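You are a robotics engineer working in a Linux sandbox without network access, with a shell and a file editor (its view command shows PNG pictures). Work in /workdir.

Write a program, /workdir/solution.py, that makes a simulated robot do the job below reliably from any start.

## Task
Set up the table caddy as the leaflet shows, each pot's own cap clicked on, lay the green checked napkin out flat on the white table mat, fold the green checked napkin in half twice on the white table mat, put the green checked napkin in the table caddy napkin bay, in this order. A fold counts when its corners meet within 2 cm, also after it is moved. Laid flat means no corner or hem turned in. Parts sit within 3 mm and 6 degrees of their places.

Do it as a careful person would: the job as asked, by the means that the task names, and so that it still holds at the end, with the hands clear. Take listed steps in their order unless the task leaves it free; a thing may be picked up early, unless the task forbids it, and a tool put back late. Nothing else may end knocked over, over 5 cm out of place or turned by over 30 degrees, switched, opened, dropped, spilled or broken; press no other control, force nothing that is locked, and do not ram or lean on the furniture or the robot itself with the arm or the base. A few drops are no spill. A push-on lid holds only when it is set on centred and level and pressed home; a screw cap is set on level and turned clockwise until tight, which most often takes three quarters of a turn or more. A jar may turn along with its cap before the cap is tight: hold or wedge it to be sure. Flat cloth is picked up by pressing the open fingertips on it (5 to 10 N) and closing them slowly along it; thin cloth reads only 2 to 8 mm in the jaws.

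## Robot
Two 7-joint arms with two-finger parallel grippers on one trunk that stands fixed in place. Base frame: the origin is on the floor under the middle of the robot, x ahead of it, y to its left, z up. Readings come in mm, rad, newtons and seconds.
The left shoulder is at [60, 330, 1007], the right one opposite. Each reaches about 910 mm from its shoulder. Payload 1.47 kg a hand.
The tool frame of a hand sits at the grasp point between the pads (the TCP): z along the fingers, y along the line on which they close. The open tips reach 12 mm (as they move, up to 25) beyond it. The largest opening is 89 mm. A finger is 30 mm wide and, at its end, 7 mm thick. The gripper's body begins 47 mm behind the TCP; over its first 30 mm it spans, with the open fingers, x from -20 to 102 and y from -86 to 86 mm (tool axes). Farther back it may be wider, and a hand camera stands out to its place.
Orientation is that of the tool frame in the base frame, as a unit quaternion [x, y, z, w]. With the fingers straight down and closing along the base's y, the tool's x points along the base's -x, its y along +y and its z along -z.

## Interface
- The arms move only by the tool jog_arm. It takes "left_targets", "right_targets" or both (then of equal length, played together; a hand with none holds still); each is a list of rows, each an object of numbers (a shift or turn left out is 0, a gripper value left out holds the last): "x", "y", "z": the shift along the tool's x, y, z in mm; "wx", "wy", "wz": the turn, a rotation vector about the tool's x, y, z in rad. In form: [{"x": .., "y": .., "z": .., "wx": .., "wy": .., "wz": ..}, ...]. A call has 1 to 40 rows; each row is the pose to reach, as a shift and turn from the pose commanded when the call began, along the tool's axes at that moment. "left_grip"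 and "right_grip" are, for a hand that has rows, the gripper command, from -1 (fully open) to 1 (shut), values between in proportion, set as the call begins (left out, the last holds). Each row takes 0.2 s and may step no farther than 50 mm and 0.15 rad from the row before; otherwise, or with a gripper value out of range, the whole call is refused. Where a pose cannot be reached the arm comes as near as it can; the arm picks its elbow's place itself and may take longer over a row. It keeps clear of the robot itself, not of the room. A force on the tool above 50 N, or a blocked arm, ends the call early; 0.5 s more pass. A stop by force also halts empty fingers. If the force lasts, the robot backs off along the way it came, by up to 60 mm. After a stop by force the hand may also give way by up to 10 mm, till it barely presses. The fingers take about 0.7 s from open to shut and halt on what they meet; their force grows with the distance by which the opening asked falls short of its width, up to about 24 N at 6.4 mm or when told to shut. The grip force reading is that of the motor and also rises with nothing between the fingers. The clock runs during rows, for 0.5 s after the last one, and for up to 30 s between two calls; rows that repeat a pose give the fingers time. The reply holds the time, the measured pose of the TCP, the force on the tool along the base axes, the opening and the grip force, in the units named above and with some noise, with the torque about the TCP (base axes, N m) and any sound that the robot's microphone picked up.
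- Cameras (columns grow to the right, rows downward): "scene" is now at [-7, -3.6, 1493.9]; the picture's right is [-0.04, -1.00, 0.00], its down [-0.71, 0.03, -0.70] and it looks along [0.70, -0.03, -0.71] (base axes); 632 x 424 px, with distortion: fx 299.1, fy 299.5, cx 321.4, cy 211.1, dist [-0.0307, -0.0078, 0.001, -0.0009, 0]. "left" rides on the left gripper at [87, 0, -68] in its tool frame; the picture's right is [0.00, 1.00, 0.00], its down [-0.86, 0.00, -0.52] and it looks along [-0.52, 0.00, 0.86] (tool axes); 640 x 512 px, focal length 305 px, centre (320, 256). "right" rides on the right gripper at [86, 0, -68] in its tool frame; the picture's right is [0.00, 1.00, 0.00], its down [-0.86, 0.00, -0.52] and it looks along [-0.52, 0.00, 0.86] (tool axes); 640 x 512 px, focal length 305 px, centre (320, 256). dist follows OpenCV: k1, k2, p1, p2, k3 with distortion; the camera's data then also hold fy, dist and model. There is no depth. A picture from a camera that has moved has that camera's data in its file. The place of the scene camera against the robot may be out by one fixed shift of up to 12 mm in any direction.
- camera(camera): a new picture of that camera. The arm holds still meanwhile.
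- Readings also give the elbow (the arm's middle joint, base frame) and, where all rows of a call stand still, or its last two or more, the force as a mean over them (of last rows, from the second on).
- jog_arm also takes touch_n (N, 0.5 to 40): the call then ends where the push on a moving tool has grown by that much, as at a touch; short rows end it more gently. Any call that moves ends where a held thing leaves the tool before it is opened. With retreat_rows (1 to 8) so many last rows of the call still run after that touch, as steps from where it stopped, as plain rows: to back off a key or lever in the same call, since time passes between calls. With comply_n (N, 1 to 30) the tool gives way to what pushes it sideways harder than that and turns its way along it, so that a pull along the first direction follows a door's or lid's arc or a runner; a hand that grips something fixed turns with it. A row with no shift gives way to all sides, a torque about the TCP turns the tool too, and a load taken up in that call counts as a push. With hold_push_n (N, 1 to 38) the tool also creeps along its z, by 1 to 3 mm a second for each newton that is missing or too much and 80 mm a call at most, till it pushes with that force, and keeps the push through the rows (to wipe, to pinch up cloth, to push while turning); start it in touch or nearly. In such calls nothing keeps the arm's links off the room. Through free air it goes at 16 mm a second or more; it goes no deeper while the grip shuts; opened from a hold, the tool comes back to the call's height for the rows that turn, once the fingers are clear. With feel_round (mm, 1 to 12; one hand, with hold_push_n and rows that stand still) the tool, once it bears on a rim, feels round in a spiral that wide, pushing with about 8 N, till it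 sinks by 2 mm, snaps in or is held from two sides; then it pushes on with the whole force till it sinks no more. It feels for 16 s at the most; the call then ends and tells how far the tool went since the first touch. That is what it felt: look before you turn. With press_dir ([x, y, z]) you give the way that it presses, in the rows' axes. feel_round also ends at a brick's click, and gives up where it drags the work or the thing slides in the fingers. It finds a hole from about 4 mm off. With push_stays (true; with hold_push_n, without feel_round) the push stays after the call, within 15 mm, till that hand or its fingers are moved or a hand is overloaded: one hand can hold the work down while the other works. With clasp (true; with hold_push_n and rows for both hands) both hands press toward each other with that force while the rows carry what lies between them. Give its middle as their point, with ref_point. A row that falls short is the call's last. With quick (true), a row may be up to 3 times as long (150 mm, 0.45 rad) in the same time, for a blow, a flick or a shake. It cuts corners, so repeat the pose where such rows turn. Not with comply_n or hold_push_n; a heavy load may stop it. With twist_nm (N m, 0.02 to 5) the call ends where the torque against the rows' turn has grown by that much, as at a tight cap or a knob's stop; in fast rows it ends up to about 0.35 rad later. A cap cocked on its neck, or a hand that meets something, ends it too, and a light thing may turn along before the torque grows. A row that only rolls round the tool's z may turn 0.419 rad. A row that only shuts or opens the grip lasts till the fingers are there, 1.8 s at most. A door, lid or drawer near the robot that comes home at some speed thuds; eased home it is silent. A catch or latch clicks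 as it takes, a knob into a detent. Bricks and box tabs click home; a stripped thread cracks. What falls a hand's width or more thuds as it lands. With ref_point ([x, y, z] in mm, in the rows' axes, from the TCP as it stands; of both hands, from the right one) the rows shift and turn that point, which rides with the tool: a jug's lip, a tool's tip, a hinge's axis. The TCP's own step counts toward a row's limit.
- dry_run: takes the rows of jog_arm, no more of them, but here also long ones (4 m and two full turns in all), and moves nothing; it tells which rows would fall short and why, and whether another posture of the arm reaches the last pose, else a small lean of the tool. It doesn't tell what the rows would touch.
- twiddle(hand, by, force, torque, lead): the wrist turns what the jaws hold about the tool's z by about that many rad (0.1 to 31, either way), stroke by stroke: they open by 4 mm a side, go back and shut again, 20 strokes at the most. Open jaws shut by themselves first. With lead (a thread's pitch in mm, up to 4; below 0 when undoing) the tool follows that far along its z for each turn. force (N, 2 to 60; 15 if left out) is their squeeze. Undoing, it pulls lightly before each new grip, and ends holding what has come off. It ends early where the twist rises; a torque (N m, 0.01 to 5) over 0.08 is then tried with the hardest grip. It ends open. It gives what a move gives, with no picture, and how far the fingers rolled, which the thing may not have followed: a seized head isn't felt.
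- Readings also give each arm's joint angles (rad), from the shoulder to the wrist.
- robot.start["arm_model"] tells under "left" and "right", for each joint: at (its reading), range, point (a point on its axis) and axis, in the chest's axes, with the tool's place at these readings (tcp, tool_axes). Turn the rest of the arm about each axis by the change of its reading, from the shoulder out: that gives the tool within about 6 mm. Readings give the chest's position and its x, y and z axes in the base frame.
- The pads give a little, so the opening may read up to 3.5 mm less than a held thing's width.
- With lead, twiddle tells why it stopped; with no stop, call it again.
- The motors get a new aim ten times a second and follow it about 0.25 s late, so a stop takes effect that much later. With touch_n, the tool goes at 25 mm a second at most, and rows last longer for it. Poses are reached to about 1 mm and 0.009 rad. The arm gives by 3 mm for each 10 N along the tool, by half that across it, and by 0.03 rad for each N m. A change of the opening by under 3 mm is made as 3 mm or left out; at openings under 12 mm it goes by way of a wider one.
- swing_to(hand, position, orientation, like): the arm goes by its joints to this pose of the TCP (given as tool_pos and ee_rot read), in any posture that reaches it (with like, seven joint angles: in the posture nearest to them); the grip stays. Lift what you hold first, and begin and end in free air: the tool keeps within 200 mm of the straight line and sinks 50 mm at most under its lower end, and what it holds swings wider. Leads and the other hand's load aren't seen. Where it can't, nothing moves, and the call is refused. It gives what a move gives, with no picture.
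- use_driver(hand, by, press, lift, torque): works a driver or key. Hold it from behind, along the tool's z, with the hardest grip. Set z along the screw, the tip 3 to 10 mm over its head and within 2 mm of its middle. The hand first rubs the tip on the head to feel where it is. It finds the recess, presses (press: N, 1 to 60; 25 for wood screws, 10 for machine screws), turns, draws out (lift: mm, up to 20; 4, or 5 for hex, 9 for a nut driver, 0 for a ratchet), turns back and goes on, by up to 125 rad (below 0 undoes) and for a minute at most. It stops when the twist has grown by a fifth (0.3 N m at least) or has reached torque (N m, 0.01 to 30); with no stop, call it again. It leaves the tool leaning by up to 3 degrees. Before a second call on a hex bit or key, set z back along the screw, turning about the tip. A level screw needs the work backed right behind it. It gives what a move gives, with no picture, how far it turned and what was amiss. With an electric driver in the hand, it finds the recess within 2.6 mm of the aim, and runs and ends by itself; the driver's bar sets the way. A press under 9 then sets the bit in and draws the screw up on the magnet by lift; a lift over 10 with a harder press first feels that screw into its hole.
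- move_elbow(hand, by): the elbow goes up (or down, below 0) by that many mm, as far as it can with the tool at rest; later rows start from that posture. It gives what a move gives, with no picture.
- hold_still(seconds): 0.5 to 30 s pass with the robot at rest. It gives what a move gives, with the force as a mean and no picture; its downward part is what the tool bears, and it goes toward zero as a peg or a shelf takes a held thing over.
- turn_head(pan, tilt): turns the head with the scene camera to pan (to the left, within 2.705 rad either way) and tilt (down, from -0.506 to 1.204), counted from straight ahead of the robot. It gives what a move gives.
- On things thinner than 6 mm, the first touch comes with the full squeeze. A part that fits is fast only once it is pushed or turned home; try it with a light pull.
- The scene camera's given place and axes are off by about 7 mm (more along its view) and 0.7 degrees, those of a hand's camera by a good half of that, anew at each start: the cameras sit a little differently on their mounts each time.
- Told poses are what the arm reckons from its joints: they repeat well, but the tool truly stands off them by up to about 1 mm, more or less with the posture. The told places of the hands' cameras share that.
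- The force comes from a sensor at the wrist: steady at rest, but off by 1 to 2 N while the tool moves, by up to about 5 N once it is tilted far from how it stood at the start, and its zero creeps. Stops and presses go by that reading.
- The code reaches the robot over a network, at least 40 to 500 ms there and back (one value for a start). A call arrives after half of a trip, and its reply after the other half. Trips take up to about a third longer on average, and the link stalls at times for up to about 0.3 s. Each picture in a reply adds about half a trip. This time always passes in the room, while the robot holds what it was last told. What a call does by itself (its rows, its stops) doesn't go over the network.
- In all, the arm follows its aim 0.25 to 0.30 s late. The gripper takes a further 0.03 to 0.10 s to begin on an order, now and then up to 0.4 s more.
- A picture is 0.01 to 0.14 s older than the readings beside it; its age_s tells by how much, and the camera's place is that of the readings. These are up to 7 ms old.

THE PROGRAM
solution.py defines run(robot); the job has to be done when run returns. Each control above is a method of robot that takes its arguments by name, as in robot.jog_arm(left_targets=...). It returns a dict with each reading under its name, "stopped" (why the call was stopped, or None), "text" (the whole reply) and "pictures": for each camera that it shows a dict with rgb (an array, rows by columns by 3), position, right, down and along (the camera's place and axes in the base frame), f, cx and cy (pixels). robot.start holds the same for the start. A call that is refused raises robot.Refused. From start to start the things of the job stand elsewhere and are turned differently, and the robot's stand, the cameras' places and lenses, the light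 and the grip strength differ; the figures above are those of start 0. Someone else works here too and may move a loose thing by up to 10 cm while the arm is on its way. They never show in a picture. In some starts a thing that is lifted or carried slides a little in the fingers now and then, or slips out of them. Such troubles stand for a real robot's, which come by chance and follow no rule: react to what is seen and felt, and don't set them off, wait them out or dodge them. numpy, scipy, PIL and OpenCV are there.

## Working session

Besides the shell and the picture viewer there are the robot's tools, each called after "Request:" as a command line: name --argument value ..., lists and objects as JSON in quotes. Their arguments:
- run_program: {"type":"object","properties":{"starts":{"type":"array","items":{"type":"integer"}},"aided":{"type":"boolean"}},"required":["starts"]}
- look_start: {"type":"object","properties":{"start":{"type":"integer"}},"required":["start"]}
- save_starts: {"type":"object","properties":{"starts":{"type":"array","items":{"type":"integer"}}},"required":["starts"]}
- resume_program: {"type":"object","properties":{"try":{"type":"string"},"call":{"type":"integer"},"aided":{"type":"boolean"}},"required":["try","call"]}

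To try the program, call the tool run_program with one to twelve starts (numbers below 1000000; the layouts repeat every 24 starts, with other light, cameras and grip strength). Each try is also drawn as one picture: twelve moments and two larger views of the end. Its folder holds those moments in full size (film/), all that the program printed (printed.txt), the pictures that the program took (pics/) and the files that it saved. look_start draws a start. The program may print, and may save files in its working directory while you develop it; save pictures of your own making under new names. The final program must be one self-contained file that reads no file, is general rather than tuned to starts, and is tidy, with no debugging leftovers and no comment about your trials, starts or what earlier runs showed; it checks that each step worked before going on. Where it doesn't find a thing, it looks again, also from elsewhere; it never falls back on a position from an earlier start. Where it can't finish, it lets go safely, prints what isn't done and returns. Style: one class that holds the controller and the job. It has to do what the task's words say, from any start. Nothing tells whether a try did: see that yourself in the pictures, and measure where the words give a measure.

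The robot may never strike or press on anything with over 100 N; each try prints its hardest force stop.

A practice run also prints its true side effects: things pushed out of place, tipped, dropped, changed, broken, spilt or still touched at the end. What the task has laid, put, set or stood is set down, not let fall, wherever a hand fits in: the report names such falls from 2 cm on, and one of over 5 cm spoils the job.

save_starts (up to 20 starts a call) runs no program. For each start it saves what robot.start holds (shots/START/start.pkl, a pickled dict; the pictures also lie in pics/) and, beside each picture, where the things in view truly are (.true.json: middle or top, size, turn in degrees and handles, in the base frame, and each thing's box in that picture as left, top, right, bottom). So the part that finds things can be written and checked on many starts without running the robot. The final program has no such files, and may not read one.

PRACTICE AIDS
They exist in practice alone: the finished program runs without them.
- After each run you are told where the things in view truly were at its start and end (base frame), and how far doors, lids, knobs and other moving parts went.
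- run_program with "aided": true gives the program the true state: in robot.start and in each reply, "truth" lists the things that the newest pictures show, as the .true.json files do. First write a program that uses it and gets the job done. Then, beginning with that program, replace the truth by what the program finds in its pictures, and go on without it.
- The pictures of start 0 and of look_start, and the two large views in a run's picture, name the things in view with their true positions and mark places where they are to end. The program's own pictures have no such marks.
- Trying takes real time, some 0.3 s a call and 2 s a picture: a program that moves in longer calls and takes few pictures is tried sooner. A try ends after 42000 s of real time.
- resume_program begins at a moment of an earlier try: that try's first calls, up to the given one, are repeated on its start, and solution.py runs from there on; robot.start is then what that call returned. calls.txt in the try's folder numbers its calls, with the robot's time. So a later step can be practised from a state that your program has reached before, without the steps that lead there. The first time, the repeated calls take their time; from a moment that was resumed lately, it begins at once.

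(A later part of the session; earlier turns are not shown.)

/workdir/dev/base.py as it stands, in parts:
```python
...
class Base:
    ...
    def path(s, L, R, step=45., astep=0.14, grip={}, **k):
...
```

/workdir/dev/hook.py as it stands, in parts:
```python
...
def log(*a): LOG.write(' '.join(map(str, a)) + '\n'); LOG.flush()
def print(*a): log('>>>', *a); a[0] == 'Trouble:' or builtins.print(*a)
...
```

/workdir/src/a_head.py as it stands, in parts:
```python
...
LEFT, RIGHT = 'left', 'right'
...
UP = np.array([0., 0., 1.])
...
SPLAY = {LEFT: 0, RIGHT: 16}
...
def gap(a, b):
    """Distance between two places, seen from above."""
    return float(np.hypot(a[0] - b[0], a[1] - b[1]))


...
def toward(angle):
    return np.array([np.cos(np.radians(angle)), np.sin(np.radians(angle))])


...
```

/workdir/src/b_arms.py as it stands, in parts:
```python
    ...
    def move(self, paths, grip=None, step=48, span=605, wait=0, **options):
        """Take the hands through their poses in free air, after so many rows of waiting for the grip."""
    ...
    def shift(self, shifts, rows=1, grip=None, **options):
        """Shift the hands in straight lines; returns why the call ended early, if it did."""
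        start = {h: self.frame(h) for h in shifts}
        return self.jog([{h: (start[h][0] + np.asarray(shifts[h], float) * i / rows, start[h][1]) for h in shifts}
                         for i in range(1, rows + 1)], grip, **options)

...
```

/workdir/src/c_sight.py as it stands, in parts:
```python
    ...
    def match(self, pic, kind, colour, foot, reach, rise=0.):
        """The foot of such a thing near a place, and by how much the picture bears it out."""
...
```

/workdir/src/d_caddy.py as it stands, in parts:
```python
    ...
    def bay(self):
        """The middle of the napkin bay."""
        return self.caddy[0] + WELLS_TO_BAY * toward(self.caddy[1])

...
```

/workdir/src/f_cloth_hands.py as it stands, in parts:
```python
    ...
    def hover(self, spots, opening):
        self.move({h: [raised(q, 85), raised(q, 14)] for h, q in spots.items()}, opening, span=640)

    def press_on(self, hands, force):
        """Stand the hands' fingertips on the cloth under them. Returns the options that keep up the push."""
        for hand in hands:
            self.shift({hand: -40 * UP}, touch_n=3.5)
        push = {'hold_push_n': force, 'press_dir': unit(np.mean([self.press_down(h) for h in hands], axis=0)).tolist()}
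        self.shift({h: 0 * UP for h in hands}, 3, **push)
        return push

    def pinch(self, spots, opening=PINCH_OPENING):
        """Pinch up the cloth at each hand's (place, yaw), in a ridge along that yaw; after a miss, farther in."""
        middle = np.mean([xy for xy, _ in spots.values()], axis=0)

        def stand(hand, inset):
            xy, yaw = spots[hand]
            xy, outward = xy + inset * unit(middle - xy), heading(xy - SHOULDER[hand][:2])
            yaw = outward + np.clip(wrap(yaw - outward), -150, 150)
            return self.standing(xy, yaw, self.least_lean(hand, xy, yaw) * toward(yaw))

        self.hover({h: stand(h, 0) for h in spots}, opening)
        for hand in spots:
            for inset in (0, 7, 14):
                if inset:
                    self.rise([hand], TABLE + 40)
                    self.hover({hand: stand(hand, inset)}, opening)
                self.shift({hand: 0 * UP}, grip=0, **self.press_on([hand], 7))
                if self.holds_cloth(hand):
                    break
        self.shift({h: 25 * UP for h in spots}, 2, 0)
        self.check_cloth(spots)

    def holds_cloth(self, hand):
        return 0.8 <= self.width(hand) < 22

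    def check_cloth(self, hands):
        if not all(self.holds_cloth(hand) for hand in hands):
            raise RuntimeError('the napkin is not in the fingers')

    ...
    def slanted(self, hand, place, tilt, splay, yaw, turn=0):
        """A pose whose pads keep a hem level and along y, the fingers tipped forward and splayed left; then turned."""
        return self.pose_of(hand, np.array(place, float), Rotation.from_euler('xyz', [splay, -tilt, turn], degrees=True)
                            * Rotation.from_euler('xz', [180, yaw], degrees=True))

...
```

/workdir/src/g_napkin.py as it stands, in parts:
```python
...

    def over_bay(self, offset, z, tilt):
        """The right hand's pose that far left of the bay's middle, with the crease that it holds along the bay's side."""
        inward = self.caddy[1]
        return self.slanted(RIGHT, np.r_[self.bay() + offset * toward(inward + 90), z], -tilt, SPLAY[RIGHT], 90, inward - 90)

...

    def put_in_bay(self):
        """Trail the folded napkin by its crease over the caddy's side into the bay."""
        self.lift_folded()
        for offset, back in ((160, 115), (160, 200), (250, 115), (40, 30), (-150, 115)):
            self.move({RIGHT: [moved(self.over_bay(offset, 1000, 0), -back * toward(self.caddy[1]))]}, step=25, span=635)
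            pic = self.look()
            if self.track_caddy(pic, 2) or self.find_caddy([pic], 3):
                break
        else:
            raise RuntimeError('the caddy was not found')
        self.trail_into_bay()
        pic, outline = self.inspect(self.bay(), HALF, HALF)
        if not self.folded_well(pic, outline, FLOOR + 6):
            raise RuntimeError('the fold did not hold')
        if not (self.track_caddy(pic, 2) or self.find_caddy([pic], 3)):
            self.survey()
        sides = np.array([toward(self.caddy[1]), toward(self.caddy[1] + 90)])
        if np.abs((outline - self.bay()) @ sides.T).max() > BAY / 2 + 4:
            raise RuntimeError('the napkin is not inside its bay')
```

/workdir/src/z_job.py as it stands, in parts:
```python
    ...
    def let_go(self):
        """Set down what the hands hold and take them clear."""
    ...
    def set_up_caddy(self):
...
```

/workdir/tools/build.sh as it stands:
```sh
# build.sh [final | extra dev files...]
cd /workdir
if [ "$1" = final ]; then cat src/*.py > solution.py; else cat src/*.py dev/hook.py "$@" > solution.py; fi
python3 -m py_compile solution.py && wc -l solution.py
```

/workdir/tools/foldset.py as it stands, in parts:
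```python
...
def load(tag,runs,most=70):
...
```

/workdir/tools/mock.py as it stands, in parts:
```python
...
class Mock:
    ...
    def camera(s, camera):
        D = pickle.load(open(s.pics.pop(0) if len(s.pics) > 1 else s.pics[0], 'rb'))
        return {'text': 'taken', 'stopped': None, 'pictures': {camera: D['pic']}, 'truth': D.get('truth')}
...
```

```bash
cd /workdir; python3 - <<'E'
p='src/f_cloth_hands.py'; s=open(p).read()
a=s.index("        self.hover({h: stand(h, 0) for h in spots}, opening)"); b=s.index("    def holds_cloth")
s=s[:a]+'''        empty = list(spots)
        for inset in (0, 7, 14):
            self.hover({h: stand(h, inset) for h in empty}, opening)
            for hand in empty:
                self.shift({hand: 0 * UP}, grip=0, **self.press_on([hand], 7))
            self.shift({h: 25 * UP for h in empty}, 2, 0)
            empty = [hand for hand in spots if not self.holds_cloth(hand)]
            if not empty:
                break
        self.check_cloth(spots)

'''+s[b:]
open(p,'w').write(s)
p='src/g_napkin.py'; s=open(p).read()
a=s.index("    def over_bay("); b=s.index("    def put_in_bay")
s=s[:a]+'''    def over_bay(self, offset, z, tilt, skew=0):
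        """The right hand's pose that far left of the bay's middle, the crease that it holds skewed against the bay's side."""
        inward = self.caddy[1]
        return self.slanted(RIGHT, np.r_[self.bay() + offset * toward(inward + 90), z],
                            -tilt, SPLAY[RIGHT] + 0.75 * skew, 90, inward - 90 + skew)

    def trail_into_bay(self):
        """Draw the hanging napkin over the mat and the caddy's side into the bay; the skew keeps its layers from fanning out."""
        self.move({RIGHT: [self.over_bay(*way, 9) for way in ((240, 975, 20), (270, 925, 25), (250, 895, 25), (170, 860, 25),
                                                              (90, 815, 28), (20, 790, 28))] + [self.over_bay(-56, 768, 28)]},
                  step=25, span=635)
        self.check_cloth([RIGHT])
        self.move({RIGHT: [self.over_bay(-68, 795, 28), self.over_bay(-72, 880, 28)]}, 30, 25, 635, wait=2)

'''+s[b:]
open(p,'w').write(s)
E
cat > dev/q1.py <<'E'
# caddy step only
def main(job):
    try: job.set_up_caddy(); log('   DONE')
    except RuntimeError: log('>>> Trouble: CADDY GIVEN UP'); builtins.print('GIVEN UP'); job.let_go()
    job.robot.camera(camera='scene')
E
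ls dev tools; bash tools/build.sh dev/q1.py; sleep 420; cat /tmp/noise.txt
```

```text
dev:
base.py
c1.py
c10.py
c11.py
c12.py
c2.py
c3.py
c4.py
c5.py
c6.py
c7.py
c8.py
c9.py
core.py
e1.py
e10.py
e11.py
e2.py
e3.py
e4.py
e5.py
e6.py
e7.py
e8.py
e9.py
fit.py
hook.py
k1.py
k2.py
k3.py
k4.py
m1.py
p1.py
p2.py
p3.py
q1.py
vis.py
which.py

tools:
baysh.py
build.sh
caddymoves.py
clean.py
corners.py
crop.py
cuts.py
d01.py
dropcrops.py
dropped.py
ears.py
ends.py
f1.py
f1all.py
f2all.py
foldfeat.py
folds.py
foldset.py
geo.py
hang.py
held.py
ik.py
kites.py
lays.py
lies.py
logs.sh
mock.py
multi.py
offline.py
orient.py
partpics.py
parts.py
patches.py
picks.py
pinches.py
seg.sh
shapes.py
shear.py
shear2.py
shear3.py
sheet.py
skew.py
slides.py
stage.py
starts.py
story.py
stripes.py
stripsh.py
surveyset.py
tab.py
white.py
yaws.py
1562 solution.py
81 not found []
bad []
median [1.7 1.4] mount sd [2.6 2.3 5.7 1.5 1.4 1.6] max [ 7.2  6.1 16.9  3.9  3.3  4.6]
```

Request:
run_program --starts '[148,151,200,201,202,203,204,205,206,207,208,209]' --aided true

```text
start 148: the program ran to its end; ended at 179 s after 107 calls; force stops 0; side effects: none; picture: runs/041_start148/film.png
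truly, at the start (base frame, mm): wooden table caddy middle [713.0, -215.0, 756.0], turned -83.0 degrees; salt cellar middle [606.0, -400.0, 778.0], turned 166.0 degrees; pepper pot middle [673.0, -417.0, 778.0], turned 166.0 degrees; toothpick pot middle [741.0, -434.0, 778.0], turned 166.0 degrees; white pot cap middle [656.0, -485.0, 755.0], turned 166.0 degrees; red pot cap middle [724.0, -502.0, 755.0], turned 166.0 degrees; green pot cap middle [589.0, -468.0, 755.0], turned 166.0 degrees; green checked napkin middle [688.0, 350.0, 759.0], its own corners [[692.0, 364.0, 741.0], [604.0, 409.0, 741.0], [657.0, 300.0, 741.0], [834.0, 322.0, 741.0]], 25% lying open; white table mat top [735.0, 79.0, 740.0], turned -90.0 degrees; table caddy napkin bay top [746.0, -210.0, 746.0], turned -83.0 degrees
truly, at the end (base frame, mm): wooden table caddy middle [713.0, -216.0, 756.0], turned -82.0 degrees; salt cellar middle [606.0, -164.0, 776.0], turned -84.0 degrees; pepper pot middle [614.0, -229.0, 776.0], turned -83.0 degrees; toothpick pot middle [623.0, -295.0, 776.0], turned -84.0 degrees; white pot cap middle [606.0, -164.0, 804.0], turned -82.0 degrees; red pot cap middle [614.0, -229.0, 804.0], turned -82.0 degrees; green pot cap middle [623.0, -295.0, 804.0], turned -84.0 degrees; green checked napkin middle [688.0, 350.0, 759.0], its own corners [[692.0, 364.0, 741.0], [604.0, 409.0, 741.0], [657.0, 300.0, 741.0], [834.0, 322.0, 741.0]], 25% lying open; white table mat top [735.0, 79.0, 740.0], turned -90.0 degrees; table caddy napkin bay top [746.0, -211.0, 746.0], turned -82.0 degrees; little grey board middle [666.0, -452.0, 744.0], turned -104.0 degrees

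start 151: the program ran to its end; ended at 195 s after 95 calls; force stops 0; side effects: none; picture: runs/041_start151/film.png
truly, at the start (base frame, mm): wooden table caddy middle [702.0, -218.0, 756.0], turned -71.0 degrees; salt cellar middle [603.0, -422.0, 778.0], turned -176.0 degrees; pepper pot middle [673.0, -418.0, 778.0], turned -176.0 degrees; toothpick pot middle [743.0, -413.0, 778.0], turned -176.0 degrees; white pot cap middle [678.0, -487.0, 755.0], turned -176.0 degrees; red pot cap middle [748.0, -483.0, 755.0], turned -176.0 degrees; green pot cap middle [608.0, -492.0, 755.0], turned -176.0 degrees; green checked napkin middle [688.0, 350.0, 759.0], its own corners [[692.0, 364.0, 741.0], [604.0, 409.0, 741.0], [657.0, 300.0, 741.0], [834.0, 322.0, 741.0]], 25% lying open; white table mat top [735.0, 79.0, 740.0], turned -90.0 degrees; table caddy napkin bay top [733.0, -208.0, 746.0], turned -71.0 degrees
truly, at the end (base frame, mm): wooden table caddy middle [702.0, -218.0, 756.0], turned -71.0 degrees; salt cellar middle [586.0, -188.0, 776.0], turned -73.0 degrees; pepper pot middle [607.0, -250.0, 776.0], turned -71.0 degrees; toothpick pot middle [628.0, -312.0, 776.0], turned -71.0 degrees; white pot cap middle [586.0, -188.0, 804.0], turned -72.0 degrees; red pot cap middle [607.0, -250.0, 804.0], turned -71.0 degrees; green pot cap middle [628.0, -312.0, 804.0], turned -73.0 degrees; green checked napkin middle [688.0, 350.0, 759.0], its own corners [[692.0, 364.0, 741.0], [604.0, 409.0, 741.0], [657.0, 300.0, 741.0], [834.0, 322.0, 741.0]], 25% lying open; white table mat top [735.0, 79.0, 740.0], turned -90.0 degrees; table caddy napkin bay top [733.0, -208.0, 746.0], turned -71.0 degrees; little grey board middle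 [678.0, -453.0, 744.0], turned -87.0 degrees

start 200: the program ran to its end; ended at 201 s after 96 calls; force stops 0; side effects: none; picture: runs/041_start200/film.png
truly, at the start (base frame, mm): wooden table caddy middle [725.0, -229.0, 756.0], turned -82.0 degrees; salt cellar middle [621.0, -428.0, 778.0], turned -172.0 degrees; pepper pot middle [691.0, -419.0, 778.0], turned -172.0 degrees; toothpick pot middle [760.0, -409.0, 778.0], turned -172.0 degrees; white pot cap middle [700.0, -488.0, 755.0], turned -172.0 degrees; red pot cap middle [770.0, -478.0, 755.0], turned -172.0 degrees; green pot cap middle [631.0, -498.0, 755.0], turned -172.0 degrees; green checked napkin middle [688.0, 350.0, 759.0], its own corners [[692.0, 364.0, 741.0], [604.0, 409.0, 741.0], [657.0, 300.0, 741.0], [834.0, 322.0, 741.0]], 25% lying open; white table mat top [735.0, 79.0, 740.0], turned -90.0 degrees; table caddy napkin bay top [758.0, -224.0, 746.0], turned -82.0 degrees
truly, at the end (base frame, mm): wooden table caddy middle [726.0, -229.0, 756.0], turned -82.0 degrees; salt cellar middle [617.0, -178.0, 776.0], turned -83.0 degrees; pepper pot middle [627.0, -243.0, 776.0], turned -81.0 degrees; toothpick pot middle [636.0, -309.0, 776.0], turned -82.0 degrees; white pot cap middle [617.0, -178.0, 804.0], turned -82.0 degrees; red pot cap middle [627.0, -243.0, 804.0], turned -81.0 degrees; green pot cap middle [636.0, -309.0, 804.0], turned -84.0 degrees; green checked napkin middle [688.0, 350.0, 759.0], its own corners [[692.0, 364.0, 741.0], [604.0, 409.0, 741.0], [657.0, 300.0, 741.0], [834.0, 322.0, 741.0]], 25% lying open; white table mat top [735.0, 79.0, 740.0], turned -90.0 degrees; table caddy napkin bay top [758.0, -224.0, 746.0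], turned -82.0 degrees; little grey board middle [696.0, -453.0, 744.0], turned -82.0 degrees

start 201: the program ran to its end; ended at 227 s after 119 calls; force stops 0; side effects: none; picture: runs/041_start201/film.png
truly, at the start (base frame, mm): wooden table caddy middle [723.0, -243.0, 756.0], turned -93.0 degrees; salt cellar middle [581.0, -423.0, 778.0], turned 180.0 degrees; pepper pot middle [651.0, -423.0, 778.0], turned 180.0 degrees; toothpick pot middle [721.0, -423.0, 778.0], turned 180.0 degrees; white pot cap middle [650.0, -493.0, 755.0], turned 180.0 degrees; red pot cap middle [720.0, -493.0, 755.0], turned 180.0 degrees; green pot cap middle [580.0, -493.0, 755.0], turned 180.0 degrees; green checked napkin middle [688.0, 350.0, 759.0], its own corners [[692.0, 364.0, 741.0], [604.0, 409.0, 741.0], [657.0, 300.0, 741.0], [834.0, 322.0, 741.0]], 25% lying open; white table mat top [735.0, 79.0, 740.0], turned -90.0 degrees; table caddy napkin bay top [756.0, -245.0, 746.0], turned -93.0 degrees
truly, at the end (base frame, mm): wooden table caddy middle [724.0, -243.0, 756.0], turned -93.0 degrees; salt cellar middle [627.0, -172.0, 776.0], turned -94.0 degrees; pepper pot middle [624.0, -238.0, 776.0], turned -94.0 degrees; toothpick pot middle [621.0, -304.0, 776.0], turned -95.0 degrees; white pot cap middle [627.0, -172.0, 804.0], turned -95.0 degrees; red pot cap middle [624.0, -238.0, 804.0], turned -92.0 degrees; green pot cap middle [621.0, -304.0, 804.0], turned -94.0 degrees; green checked napkin middle [688.0, 350.0, 759.0], its own corners [[692.0, 364.0, 741.0], [604.0, 409.0, 741.0], [657.0, 300.0, 741.0], [834.0, 322.0, 741.0]], 25% lying open; white table mat top [735.0, 79.0, 740.0], turned -90.0 degrees; table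 caddy napkin bay top [756.0, -245.0, 746.0], turned -93.0 degrees; little grey board middle [652.0, -458.0, 744.0], turned -91.0 degrees

start 202: the program ran to its end; ended at 223 s after 107 calls; force stops 0; side effects: none; picture: runs/041_start202/film.png
truly, at the start (base frame, mm): wooden table caddy middle [707.0, -222.0, 756.0], turned -91.0 degrees; salt cellar middle [612.0, -418.0, 778.0], turned 177.0 degrees; pepper pot middle [682.0, -421.0, 778.0], turned 177.0 degrees; toothpick pot middle [752.0, -425.0, 778.0], turned 177.0 degrees; white pot cap middle [679.0, -491.0, 755.0], turned 177.0 degrees; red pot cap middle [749.0, -495.0, 755.0], turned 177.0 degrees; green pot cap middle [609.0, -488.0, 755.0], turned 177.0 degrees; green checked napkin middle [688.0, 350.0, 759.0], its own corners [[692.0, 364.0, 741.0], [604.0, 409.0, 741.0], [657.0, 300.0, 741.0], [834.0, 322.0, 741.0]], 25% lying open; white table mat top [735.0, 79.0, 740.0], turned -90.0 degrees; table caddy napkin bay top [740.0, -222.0, 746.0], turned -91.0 degrees
truly, at the end (base frame, mm): wooden table caddy middle [708.0, -221.0, 756.0], turned -91.0 degrees; salt cellar middle [610.0, -154.0, 776.0], turned -92.0 degrees; pepper pot middle [608.0, -220.0, 776.0], turned -96.0 degrees; toothpick pot middle [607.0, -286.0, 776.0], turned -86.0 degrees; white pot cap middle [610.0, -154.0, 804.0], turned -92.0 degrees; red pot cap middle [608.0, -220.0, 804.0], turned -91.0 degrees; green pot cap middle [607.0, -286.0, 804.0], turned -92.0 degrees; green checked napkin middle [688.0, 350.0, 759.0], its own corners [[692.0, 364.0, 741.0], [604.0, 409.0, 741.0], [657.0, 300.0, 741.0], [834.0, 322.0, 741.0]], 25% lying open; white table mat top [735.0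, 79.0, 740.0], turned -90.0 degrees; table caddy napkin bay top [741.0, -222.0, 746.0], turned -91.0 degrees; little grey board middle [681.0, -455.0, 744.0], turned -93.0 degrees

start 203: the program ran to its end; ended at 189 s after 94 calls; force stops 0; side effects: none; picture: runs/041_start203/film.png
truly, at the start (base frame, mm): wooden table caddy middle [711.0, -233.0, 756.0], turned -84.0 degrees; salt cellar middle [590.0, -408.0, 778.0], turned 171.0 degrees; pepper pot middle [659.0, -419.0, 778.0], turned 171.0 degrees; toothpick pot middle [728.0, -429.0, 778.0], turned 171.0 degrees; white pot cap middle [649.0, -488.0, 755.0], turned 171.0 degrees; red pot cap middle [718.0, -498.0, 755.0], turned 171.0 degrees; green pot cap middle [579.0, -478.0, 755.0], turned 171.0 degrees; green checked napkin middle [688.0, 350.0, 759.0], its own corners [[692.0, 364.0, 741.0], [604.0, 409.0, 741.0], [657.0, 300.0, 741.0], [834.0, 322.0, 741.0]], 25% lying open; white table mat top [735.0, 79.0, 740.0], turned -90.0 degrees; table caddy napkin bay top [744.0, -229.0, 746.0], turned -84.0 degrees
truly, at the end (base frame, mm): wooden table caddy middle [712.0, -233.0, 756.0], turned -84.0 degrees; salt cellar middle [606.0, -178.0, 776.0], turned -79.0 degrees; pepper pot middle [613.0, -243.0, 776.0], turned -84.0 degrees; toothpick pot middle [619.0, -309.0, 776.0], turned -85.0 degrees; white pot cap middle [606.0, -178.0, 804.0], turned -84.0 degrees; red pot cap middle [613.0, -243.0, 804.0], turned -84.0 degrees; green pot cap middle [619.0, -309.0, 804.0], turned -83.0 degrees; green checked napkin middle [688.0, 350.0, 759.0], its own corners [[692.0, 364.0, 741.0], [604.0, 409.0, 741.0], [657.0, 300.0, 741.0], [834.0, 322.0, 741.0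]], 25% lying open; white table mat top [735.0, 79.0, 740.0], turned -90.0 degrees; table caddy napkin bay top [744.0, -229.0, 746.0], turned -84.0 degrees; little grey board middle [654.0, -453.0, 744.0], turned -99.0 degrees

start 204: the program ran to its end; ended at 240 s after 131 calls; force stops 0; side effects: none; picture: runs/041_start204/film.png
truly, at the start (base frame, mm): wooden table caddy middle [705.0, -260.0, 756.0], turned -93.0 degrees; salt cellar middle [605.0, -418.0, 778.0], turned 180.0 degrees; pepper pot middle [675.0, -418.0, 778.0], turned 180.0 degrees; toothpick pot middle [745.0, -418.0, 778.0], turned 180.0 degrees; white pot cap middle [675.0, -488.0, 755.0], turned 180.0 degrees; red pot cap middle [745.0, -488.0, 755.0], turned 180.0 degrees; green pot cap middle [605.0, -488.0, 755.0], turned 180.0 degrees; green checked napkin middle [688.0, 350.0, 759.0], its own corners [[692.0, 364.0, 741.0], [604.0, 409.0, 741.0], [657.0, 300.0, 741.0], [834.0, 322.0, 741.0]], 25% lying open; white table mat top [735.0, 79.0, 740.0], turned -90.0 degrees; table caddy napkin bay top [738.0, -261.0, 746.0], turned -93.0 degrees
truly, at the end (base frame, mm): wooden table caddy middle [706.0, -260.0, 756.0], turned -93.0 degrees; salt cellar middle [609.0, -189.0, 776.0], turned -94.0 degrees; pepper pot middle [606.0, -255.0, 776.0], turned -92.0 degrees; toothpick pot middle [603.0, -321.0, 776.0], turned -95.0 degrees; white pot cap middle [609.0, -189.0, 804.0], turned -93.0 degrees; red pot cap middle [606.0, -255.0, 804.0], turned -93.0 degrees; green pot cap middle [603.0, -321.0, 804.0], turned -91.0 degrees; green checked napkin middle [688.0, 350.0, 759.0], its own corners [[692.0, 364.0, 741.0], [604.0, 409.0, 741.0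], [657.0, 300.0, 741.0], [834.0, 322.0, 741.0]], 25% lying open; white table mat top [735.0, 79.0, 740.0], turned -90.0 degrees; table caddy napkin bay top [739.0, -261.0, 746.0], turned -93.0 degrees; little grey board middle [677.0, -457.0, 744.0], turned -88.0 degrees

start 205: the program ran to its end; ended at 183 s after 94 calls; force stops 0; side effects: none; picture: runs/041_start205/film.png
truly, at the start (base frame, mm): wooden table caddy middle [696.0, -250.0, 756.0], turned -89.0 degrees; salt cellar middle [596.0, -407.0, 778.0], turned 175.0 degrees; pepper pot middle [666.0, -413.0, 778.0], turned 175.0 degrees; toothpick pot middle [735.0, -420.0, 778.0], turned 175.0 degrees; white pot cap middle [659.0, -483.0, 755.0], turned 175.0 degrees; red pot cap middle [729.0, -490.0, 755.0], turned 175.0 degrees; green pot cap middle [589.0, -477.0, 755.0], turned 175.0 degrees; green checked napkin middle [688.0, 350.0, 759.0], its own corners [[692.0, 364.0, 741.0], [604.0, 409.0, 741.0], [657.0, 300.0, 741.0], [834.0, 322.0, 741.0]], 25% lying open; white table mat top [735.0, 79.0, 740.0], turned -90.0 degrees; table caddy napkin bay top [729.0, -249.0, 746.0], turned -89.0 degrees
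truly, at the end (base frame, mm): wooden table caddy middle [696.0, -249.0, 756.0], turned -89.0 degrees; salt cellar middle [595.0, -186.0, 776.0], turned -90.0 degrees; pepper pot middle [597.0, -252.0, 776.0], turned -89.0 degrees; toothpick pot middle [598.0, -318.0, 776.0], turned -89.0 degrees; white pot cap middle [595.0, -186.0, 804.0], turned -88.0 degrees; red pot cap middle [597.0, -252.0, 804.0], turned -88.0 degrees; green pot cap middle [598.0, -318.0, 804.0], turned -90.0 degrees; green checked napkin middle [688.0, 350.0, 759.0], its own corners [[692.0, 364.0, 741.0], [604.0, 409.0, 741.0], [657.0, 300.0, 741.0], [834.0, 322.0, 741.0]], 25% lying open; white table mat top [735.0, 79.0, 740.0], turned -90.0 degrees; table caddy napkin bay top [729.0, -249.0, 746.0], turned -89.0 degrees; little grey board middle [663.0, -448.0, 744.0], turned -95.0 degrees

start 206: the program ran to its end; ended at 730 s after 349 calls; force stops 0; side effects: none; picture: runs/041_start206/film.png
truly, at the start (base frame, mm): wooden table caddy middle [698.0, -219.0, 756.0], turned -84.0 degrees; salt cellar middle [610.0, -417.0, 778.0], turned -180.0 degrees; pepper pot middle [680.0, -417.0, 778.0], turned -180.0 degrees; toothpick pot middle [750.0, -416.0, 778.0], turned -180.0 degrees; white pot cap middle [681.0, -487.0, 755.0], turned -180.0 degrees; red pot cap middle [751.0, -486.0, 755.0], turned -180.0 degrees; green pot cap middle [611.0, -487.0, 755.0], turned -180.0 degrees; green checked napkin middle [688.0, 350.0, 759.0], its own corners [[692.0, 364.0, 741.0], [604.0, 409.0, 741.0], [657.0, 300.0, 741.0], [834.0, 322.0, 741.0]], 25% lying open; white table mat top [735.0, 79.0, 740.0], turned -90.0 degrees; table caddy napkin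 bay top [731.0, -216.0, 746.0], turned -84.0 degrees
truly, at the end (base frame, mm): wooden table caddy middle [686.0, -225.0, 756.0], turned -80.0 degrees; salt cellar middle [719.0, -232.0, 764.0], turned -90.0 degrees; pepper pot middle [587.0, -243.0, 776.0], turned -75.0 degrees; toothpick pot middle [599.0, -308.0, 776.0], turned -79.0 degrees; white pot cap middle [624.0, -7.0, 747.0], turned -135.0 degrees; red pot cap middle [751.0, -486.0, 755.0], turned -180.0 degrees; green pot cap middle [611.0, -487.0, 755.0], turned -180.0 degrees; green checked napkin middle [688.0, 350.0, 759.0], its own corners [[692.0, 364.0, 741.0], [604.0, 409.0, 741.0], [657.0, 300.0, 741.0], [834.0, 322.0, 741.0]], 25% lying open; white table mat top [735.0, 79.0, 740.0], turned -90.0 degrees; table caddy napkin bay top [718.0, -219.0, 746.0], turned -80.0 degrees; little grey board middle [680.0, -452.0, 744.0], turned -90.0 degrees; table caddy leaflet middle [1045.0, -135.0, 873.0], turned -80.0 degrees
GIVEN UP

start 207: the program ran to its end; ended at 185 s after 95 calls; force stops 0; side effects: none; picture: runs/041_start207/film.png
truly, at the start (base frame, mm): wooden table caddy middle [704.0, -222.0, 756.0], turned -96.0 degrees; salt cellar middle [587.0, -405.0, 778.0], turned 167.0 degrees; pepper pot middle [655.0, -421.0, 778.0], turned 167.0 degrees; toothpick pot middle [723.0, -437.0, 778.0], turned 167.0 degrees; white pot cap middle [639.0, -489.0, 755.0], turned 167.0 degrees; red pot cap middle [707.0, -505.0, 755.0], turned 167.0 degrees; green pot cap middle [571.0, -473.0, 755.0], turned 167.0 degrees; green checked napkin middle [688.0, 350.0, 759.0], its own corners [[692.0, 364.0, 741.0], [604.0, 409.0, 741.0], [657.0, 300.0,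 741.0], [834.0, 322.0, 741.0]], 25% lying open; white table mat top [735.0, 79.0, 740.0], turned -90.0 degrees; table caddy napkin bay top [737.0, -226.0, 746.0], turned -96.0 degrees
truly, at the end (base frame, mm): wooden table caddy middle [704.0, -222.0, 756.0], turned -96.0 degrees; salt cellar middle [612.0, -146.0, 776.0], turned -97.0 degrees; pepper pot middle [605.0, -211.0, 776.0], turned -97.0 degrees; toothpick pot middle [598.0, -277.0, 776.0], turned -95.0 degrees; white pot cap middle [612.0, -146.0, 804.0], turned -96.0 degrees; red pot cap middle [605.0, -211.0, 804.0], turned -96.0 degrees; green pot cap middle [598.0, -277.0, 804.0], turned -96.0 degrees; green checked napkin middle [688.0, 350.0, 759.0], its own corners [[692.0, 364.0, 741.0], [604.0, 409.0, 741.0], [657.0, 300.0, 741.0], [834.0, 322.0, 741.0]], 25% lying open; white table mat top [735.0, 79.0, 740.0], turned -90.0 degrees; table caddy napkin bay top [737.0, -226.0, 746.0], turned -96.0 degrees; little grey board middle [648.0, -456.0, 744.0], turned -103.0 degrees

start 208: the program ran to its end; ended at 206 s after 96 calls; force stops 0; side effects: none; picture: runs/041_start208/film.png
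truly, at the start (base frame, mm): wooden table caddy middle [732.0, -216.0, 756.0], turned -102.0 degrees; salt cellar middle [637.0, -404.0, 778.0], turned 163.0 degrees; pepper pot middle [704.0, -425.0, 778.0], turned 163.0 degrees; toothpick pot middle [771.0, -446.0, 778.0], turned 163.0 degrees; white pot cap middle [683.0, -492.0, 755.0], turned 163.0 degrees; red pot cap middle [750.0, -513.0, 755.0], turned 163.0 degrees; green pot cap middle [616.0, -471.0, 755.0], turned 163.0 degrees; green checked napkin middle [688.0, 350.0, 759.0], its own corners [[692.0, 364.0, 741.0], [604.0, 409.0, 741.0], [657.0, 300.0, 741.0], [834.0, 322.0, 741.0]], 25% lying open; white table mat top [735.0, 79.0, 740.0], turned -90.0 degrees; table caddy napkin bay top [764.0, -223.0, 746.0], turned -102.0 degrees; little grey board middle [694.0, -459.0, 744.0], turned -107.0 degrees
truly, at the end (base frame, mm): wooden table caddy middle [732.0, -217.0, 756.0], turned -102.0 degrees; salt cellar middle [648.0, -132.0, 776.0], turned -103.0 degrees; pepper pot middle [634.0, -196.0, 776.0], turned -102.0 degrees; toothpick pot middle [621.0, -261.0, 776.0], turned -102.0 degrees; white pot cap middle [648.0, -132.0, 804.0], turned -103.0 degrees; red pot cap middle [634.0, -196.0, 804.0], turned -103.0 degrees; green pot cap middle [621.0, -261.0, 804.0], turned -104.0 degrees; green checked napkin middle [688.0, 350.0, 759.0], its own corners [[692.0, 364.0, 741.0], [604.0, 409.0, 741.0], [657.0, 300.0, 741.0], [834.0, 322.0, 741.0]], 25% lying open; white table mat top [735.0, 79.0, 740.0], turned -90.0 degrees; table caddy napkin bay top [764.0, -223.0, 746.0], turned -102.0 degrees; little grey board middle [695.0, -460.0, 744.0], turned -108.0 degrees

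start 209: the program ran to its end; ended at 246 s after 121 calls; force stops 0; side effects: none; picture: runs/041_start209/film.png
truly, at the start (base frame, mm): wooden table caddy middle [688.0, -218.0, 756.0], turned -104.0 degrees; salt cellar middle [608.0, -417.0, 778.0], turned 177.0 degrees; pepper pot middle [677.0, -420.0, 778.0], turned 177.0 degrees; toothpick pot middle [747.0, -423.0, 778.0], turned 177.0 degrees; white pot cap middle [674.0, -490.0, 755.0], turned 177.0 degrees; red pot cap middle [744.0, -493.0, 755.0], turned 177.0 degrees; green pot cap middle [604.0, -487.0, 755.0], turned 177.0 degrees; green checked napkin middle [688.0, 350.0, 759.0], its own corners [[692.0, 364.0, 741.0], [604.0, 409.0, 741.0], [657.0, 300.0, 741.0], [834.0, 322.0, 741.0]], 25% lying open; white table mat top [735.0, 79.0, 740.0], turned -90.0 degrees; table caddy napkin bay top [720.0, -226.0, 746.0], turned -104.0 degrees
truly, at the end (base frame, mm): wooden table caddy middle [688.0, -221.0, 756.0], turned -107.0 degrees; salt cellar middle [611.0, -130.0, 776.0], turned -108.0 degrees; pepper pot middle [592.0, -192.0, 776.0], turned -103.0 degrees; toothpick pot middle [573.0, -256.0, 776.0], turned -103.0 degrees; white pot cap middle [611.0, -130.0, 804.0], turned -106.0 degrees; red pot cap middle [592.0, -192.0, 804.0], turned -107.0 degrees; green pot cap middle [573.0, -256.0, 804.0], turned -105.0 degrees; green checked napkin middle [688.0, 350.0, 759.0], its own corners [[692.0, 364.0, 741.0], [604.0, 409.0, 741.0], [657.0, 300.0, 741.0], [834.0, 322.0, 741.0]], 25% lying open; white table mat top [735.0, 79.0, 740.0], turned -90.0 degrees; table caddy napkin bay top [719.0, -231.0, 746.0], turned -107.0 degrees; little grey board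 middle [677.0, -456.0, 744.0], turned -93.0 degrees
```

```bash
cd /workdir; python3 tools/story.py 41 | cut -c1-420; sed -n '/^#5[6-9] /,/^#135 /p' runs/041_start206/log.txt | grep -v 'survey\|   look\|<examine\|let_go\|park' | cut -c1-185 | head -70
```

```text
148 DONE
151 DONE
200 DONE
201 [EMPTY #50 grip] DONE
202 DONE
203 DONE
204 [SLIP #95 carry] DONE
205 DONE
206 [SLIP #79 survey] [the white cap did not go into its place #157 seat_part] [a move fell short #175 come_down_on] [EMPTY #199 grip] [the fallen cap left no room for the fing #225 grip] [the white cap did not go into its place #283 seat_part] [the white cap did not go into its place #343 seat_part] [CADDY GIVEN UP #343 seat_part]
207 DONE
208 DONE
209 [EMPTY #52 grip] DONE
#56 t=118 move<pick_part r[679,-488,823,-1,0,0] w=57.5 Fz=0.1 e=-388
   confirm cap white [ 679.8 -487.8  748. ] -> [ 682.5 -488.3  752.5] 0.57
   turn 95.0
#58 t=120 move<pick_part r[681,-489,775,0,0,0] w=58.0 Fz=0.7 e=-390
#59 t=122 shift<pick_part r[679,-488,746,0,0,0] w=58.0 Fz=0.8 e=-392
#60 t=123 shift<pick_part r[679,-488,749,0,0,0] w=57.5 Fz=0.5 e=-392
#61 t=124 shift<grip r[680,-488,749,0,0,0] w=36.0 Fz=0.0 e=-392
#62 t=128 move<carry r[606,-212,827,95,0,0] w=36.0 Fz=0.1 e=-335
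   confirm sunk pot white [ 602.1 -177.6  746. ] -> None 0.24
#64 t=130 shift<rise r[606,-212,880,95,0,0] w=36.0 Fz=0.5 e=-333
#71 t=144 move<seat_part r[602,-177,899,95,0,0] w=36.0 Fz=0.1 e=-323
#72 t=145 move<carry r[604,-210,828,95,0,0] w=36.0 Fz=0.2 e=-338
   confirm sunk pot white [ 601.4 -176.1  746. ] -> None 0.25
#74 t=147 shift<rise r[604,-210,880,95,0,0] w=36.0 Fz=-0.1 e=-336
>>> Trouble: a move was stopped: stopped in row 5 (right hand): the held thing left the tool; the commanded pose is now the measured one
   caddy (array([ 607.4, -242.2]), 4.402171156188643) {'wcap': array([ 732.3, -430.3]), 'rcap': array([ 751. , -488.3]), 'gcap': array([ 610., -488.])}
#94 t=195 move<come_down_on r[732,-428,828,0,0,0] w=51.9 Fz=-0.2 e=-367
#95 t=199 shift<come_down_on r[732,-429,752,0,0,0] w=51.9 Fz=0.4 e=-369
#96 t=201 shift<grip r[732,-429,752,0,0,0] w=36.0 Fz=0.4 e=-369
#97 t=202 move<set_down r[732,-429,793,0,0,0] w=36.0 Fz=0.0 e=-368
#98 t=207 move<carry r[631,-7,809,150,0,0] w=36.0 Fz=-0.1 e=-261
#99 t=208 move<set_down r[631,-5,760,150,0,0] w=36.0 Fz=0.5 e=-258
#100 t=211 shift<set_down r[630,-6,744,150,0,0] w=36.0 Fz=0.9 e=-257
#101 t=212 shift<grip r[630,-6,744,150,0,0] w=46.1 Fz=0.2 e=-257
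#102 t=213 move<stand_up r[632,-7,749,150,23,-13] w=46.1 Fz=0.2 e=-216
#103 t=214 shift<grip r[632,-7,749,150,23,-13] w=36.0 Fz=0.2 e=-216
#104 t=216 move<set_down r[632,-6,788,150,0,0] w=36.0 Fz=-0.2 e=-257
#105 t=221 move<carry r[627,-7,815,0,0,0] w=36.0 Fz=0.0 e=-215
#106 t=223 move<set_down r[628,-6,774,0,59,0] w=35.1 Fz=0.0 e=-40
#107 t=225 shift<set_down r[628,-6,756,0,59,0] w=35.1 Fz=0.8 e=-37
#108 t=226 shift<grip r[628,-6,756,0,59,0] w=45.6 Fz=0.2 e=-37
#109 t=229 move<stand_up r[630,-5,754,0,0,0] w=45.6 Fz=0.2 e=-225
#110 t=230 shift<grip r[630,-6,753,0,0,0] w=36.0 Fz=0.0 e=-225
#111 t=231 move<set_down r[631,-6,793,0,0,0] w=36.0 Fz=-0.4 e=-229
#112 t=232 move<carry r[629,-6,810,0,0,0] w=36.0 Fz=0.2 e=-229
#113 t=235 move<set_down r[635,-5,763,0,70,0] w=36.0 Fz=0.2 e=-41
#114 t=236 shift<set_down r[635,-6,755,0,70,0] w=36.0 Fz=1.2 e=-41
#115 t=237 shift<grip r[635,-6,755,0,70,0] w=46.1 Fz=2.2 e=-42
#116 t=240 move<stand_up r[631,-6,742,0,0,0] w=46.1 Fz=0.6 e=-239
#117 t=242 shift<grip r[631,-6,742,0,0,0] w=35.6 Fz=2.4 e=-239
#118 t=247 move<carry r[604,-209,829,94,0,0] w=35.6 Fz=0.2 e=-367
   confirm sunk pot white [ 602.3 -176.4  746. ] -> None 0.26
#120 t=248 shift<rise r[604,-210,880,94,0,0] w=35.6 Fz=0.1 e=-362
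#127 t=262 move<seat_part r[602,-176,900,94,0,1] w=35.6 Fz=-0.2 e=-351
#128 t=264 move<carry r[604,-209,829,94,0,1] w=35.6 Fz=0.0 e=-368
   confirm sunk pot white [ 601.8 -176.1  746. ] -> None 0.25
#130 t=265 shift<rise r[604,-209,879,94,0,1] w=35.6 Fz=-0.1 e=-363
```

```bash
cd /workdir; python3 - <<'E'
import glob,re,collections,numpy as np,pickle
from PIL import Image
C=collections.defaultdict(list); files=[]
for d in sorted(glob.glob('runs/03[3-8]_*')+glob.glob('runs/04*')):
    seen=set()
    for l in open(d+'/log.txt'):
        m=re.match(r'\s+look p(\d+)_(\S+)',l)
        if m: p=m
        m=re.match(r'\s+confirm (sunk pot|pot|cap|well) (\S+) .*-> (.*) (\S+)$',l)
        if m and (p[2],m[1],m[2]) not in seen:
            seen.add((p[2],m[1],m[2])); C[p[2],m[1],m[2]].append(float(m[4]))
            if (p[2],m[1],m[2])==('seat_part','sunk pot','white'): files.append((float(m[4]),f'{d}/p{p[1]}_seat_part.pkl'))
for k,v in sorted(C.items()): print(k,len(v),np.sort(v)[:6],np.median(v))
files.sort(); print(files[:3])
ims=[pickle.load(open(f,'rb'))['pic']['rgb'][60:380,160:480] for _,f in files[:3]+files[40:41]]
Image.fromarray(np.hstack(ims)).resize((1920,480),Image.BICUBIC).save('view/a.png')
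E
```

```text
('pick_part', 'cap', 'green') 70 [0.34 0.34 0.36 0.36 0.36 0.36] 0.405
('pick_part', 'cap', 'red') 72 [0.1  0.42 0.43 0.43 0.43 0.43] 0.47
('pick_part', 'cap', 'white') 75 [0.49 0.49 0.49 0.49 0.49 0.5 ] 0.55
('pick_part', 'pot', 'green') 76 [0.32 0.32 0.32 0.32 0.34 0.34] 0.4
('pick_part', 'pot', 'red') 77 [0.36 0.37 0.37 0.37 0.38 0.38] 0.43
('pick_part', 'pot', 'white') 83 [0.32 0.33 0.33 0.33 0.33 0.34] 0.38
('put_cap', 'cap', 'green') 60 [0.3  0.31 0.33 0.33 0.34 0.35] 0.4
('put_cap', 'cap', 'red') 62 [0.29 0.3  0.32 0.33 0.33 0.34] 0.39
('put_cap', 'cap', 'white') 65 [0.37 0.38 0.38 0.39 0.42 0.42] 0.5
('put_pot', 'sunk pot', 'green') 68 [0.22 0.4  0.41 0.41 0.41 0.41] 0.48
('put_pot', 'sunk pot', 'red') 69 [0.23 0.4  0.4  0.41 0.41 0.41] 0.47
('put_pot', 'sunk pot', 'white') 72 [0.23 0.23 0.24 0.29 0.32 0.33] 0.4
('seat_part', 'sunk pot', 'green') 60 [0.4  0.41 0.41 0.42 0.42 0.43] 0.475
('seat_part', 'sunk pot', 'red') 62 [0.39 0.4  0.4  0.41 0.41 0.42] 0.475
('seat_part', 'sunk pot', 'white') 66 [0.24 0.32 0.33 0.37 0.37 0.38] 0.44
('seat_part', 'well', 'green') 69 [0.1  0.46 0.6  0.62 0.63 0.64] 0.7
('seat_part', 'well', 'red') 69 [0.19 0.51 0.57 0.6  0.61 0.63] 0.69
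('seat_part', 'well', 'white') 73 [0.52 0.54 0.57 0.62 0.62 0.63] 0.69
[(0.24, 'runs/041_start206/p18_seat_part.pkl'), (0.32, 'runs/037_start106/p16_seat_part.pkl'), (0.33, 'runs/040_start144/p14_seat_part.pkl')]
```

View /workdir/view/a.png

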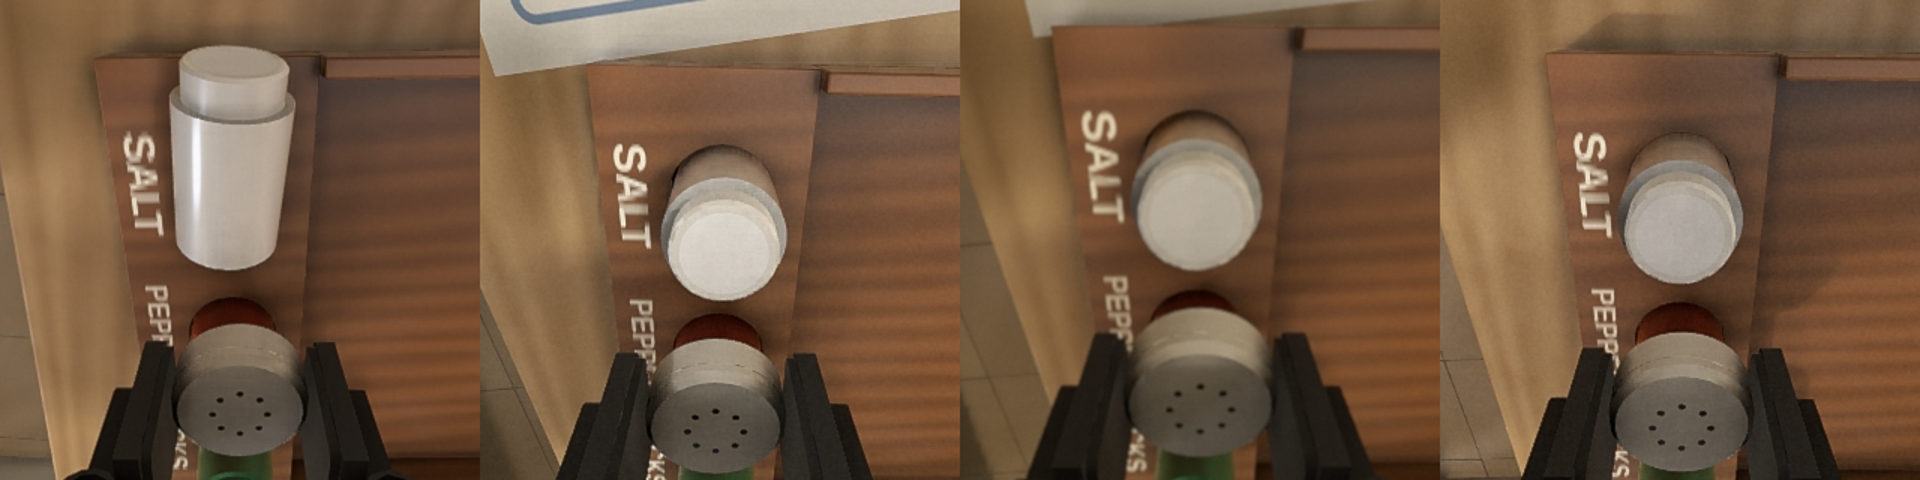

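```bash
cd /workdir; sed -n '/^#9 /,/^#24 /p' runs/041_start206/log.txt | cut -c1-200; python3 - <<'E'
import glob,re,numpy as np,pickle,sys
from PIL import Image
sys.path.insert(0,'tools'); import offline as O
G=O.G; globals().update({k:v for k,v in G.items() if k[0]!='_'})
N={'white':'salt cellar','red':'pepper pot','green':'toothpick pot'}
good=[];bad=[];ims=[]
for d in sorted(glob.glob('runs/03[3-8]_*')+glob.glob('runs/04*')):
    for l in open(d+'/log.txt'):
        m=re.match(r'\s+look (p\d+_\S+)',l)
        if m: p=m[1]
        m=re.match(r'\s+confirm sunk pot (\S+) \[(.*?)\] -> (.*) (\S+)$',l)
        if m and 'put_pot' in p:
            D=pickle.load(open(f'{d}/{p}.pkl','rb')); t=[t for t in D['truth'] or [] if t['name']==N[m[1]]]
            if not t: continue
            if abs(t[0]['centre'][2]-776)>1.5 or gap(t[0]['centre'],np.array(m[2].split(),float))>8: bad.append((d[5:],p,m[1],t[0]['centre'],m[4])); ims.append(D['pic']['rgb'][100:420,160:480])
            else: good.append((float(m[4]),d[5:],p))
print(sorted(good)[:6]); print(*bad,sep='\n')
ims=[pickle.load(open(f,'rb'))['pic']['rgb'][100:420,160:480] for f in sorted(glob.glob('runs/041_start206/p0[5-8]*'))]+[pickle.load(open(f'runs/{g[1]}/{g[2]}.pkl','rb'))['pic']['rgb'][100:420,160:480] for g in sorted(good)[:2]]
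Image.fromarray(np.hstack(ims)).save('view/a.png')
E
```

```text
#9 t=26 move<pick_part r[610,-417,848,0,0,0] w=58.0 Fz=0.1 e=-347
   look p04_pick_part after #10
   confirm pot white [ 610.  -416.9  748. ] -> [ 610.7 -418.8  749. ] 0.38
#11 t=27 move<pick_part r[610,-419,820,0,0,0] w=58.0 Fz=-0.2 e=-348
#12 t=29 shift<pick_part r[611,-419,775,0,0,0] w=58.0 Fz=0.1 e=-350
#13 t=31 shift<grip r[611,-419,775,0,0,0] w=36.0 Fz=-0.1 e=-350
#14 t=34 move<carry r[598,-195,809,95,0,0] w=36.0 Fz=0.3 e=-316
   look p05_seat_part after #15
   confirm well white [ 595.4 -162.3  762. ] -> [ 596.7 -153.6  762. ] 0.69
#16 t=36 move<seat_part r[595,-139,796,95,1,0] w=36.0 Fz=6.2 e=-299
#17 t=38 shift<seat_part r[595,-142,780,95,1,-1] w=36.0 Fz=0.8 e=-298
#18 t=55 shift<seat_part r[596,-141,779,95,1,0] w=35.6 Fz=6.8 e=-298 ! the right tool went since the first touch: [0.2, 0.8, -0.7]
#19 t=57 shift<grip r[596,-141,779,95,1,-1] w=51.7 Fz=-0.1 e=-298
#20 t=58 shift<rise r[595,-144,845,95,1,-1] w=51.7 Fz=-0.6 e=-302
   look p06_put_pot after #21
   confirm sunk pot white [ 596.7 -153.8  746. ] -> [ 598.2 -153.7  746. ] 0.29
#22 t=61 move<pick_part r[681,-417,849,-1,0,0] w=57.5 Fz=0.1 e=-352
   look p07_pick_part after #23
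   confirm pot red [ 680.2 -417.1  748. ] -> [ 680.3 -418.   748.2] 0.42
#24 t=62 move<pick_part r[680,-417,819,0,0,0] w=57.5 Fz=-0.3 e=-353
[(0.22, '034_start90', 'p45_put_pot'), (0.23, '034_start87', 'p13_put_pot'), (0.24, '034_start89', 'p12_put_pot'), (0.32, '040_start144', 'p06_put_pot'), (0.33, '034_start85', 'p06_put_pot'), (0.34, '035_start85', 'p06_put_pot')]
('040_start141', 'p09_put_pot', 'red', [624.0, -214.0, 782.0], '0.23')
('041_start206', 'p06_put_pot', 'white', [598.0, -163.0, 779.0], '0.29')
```

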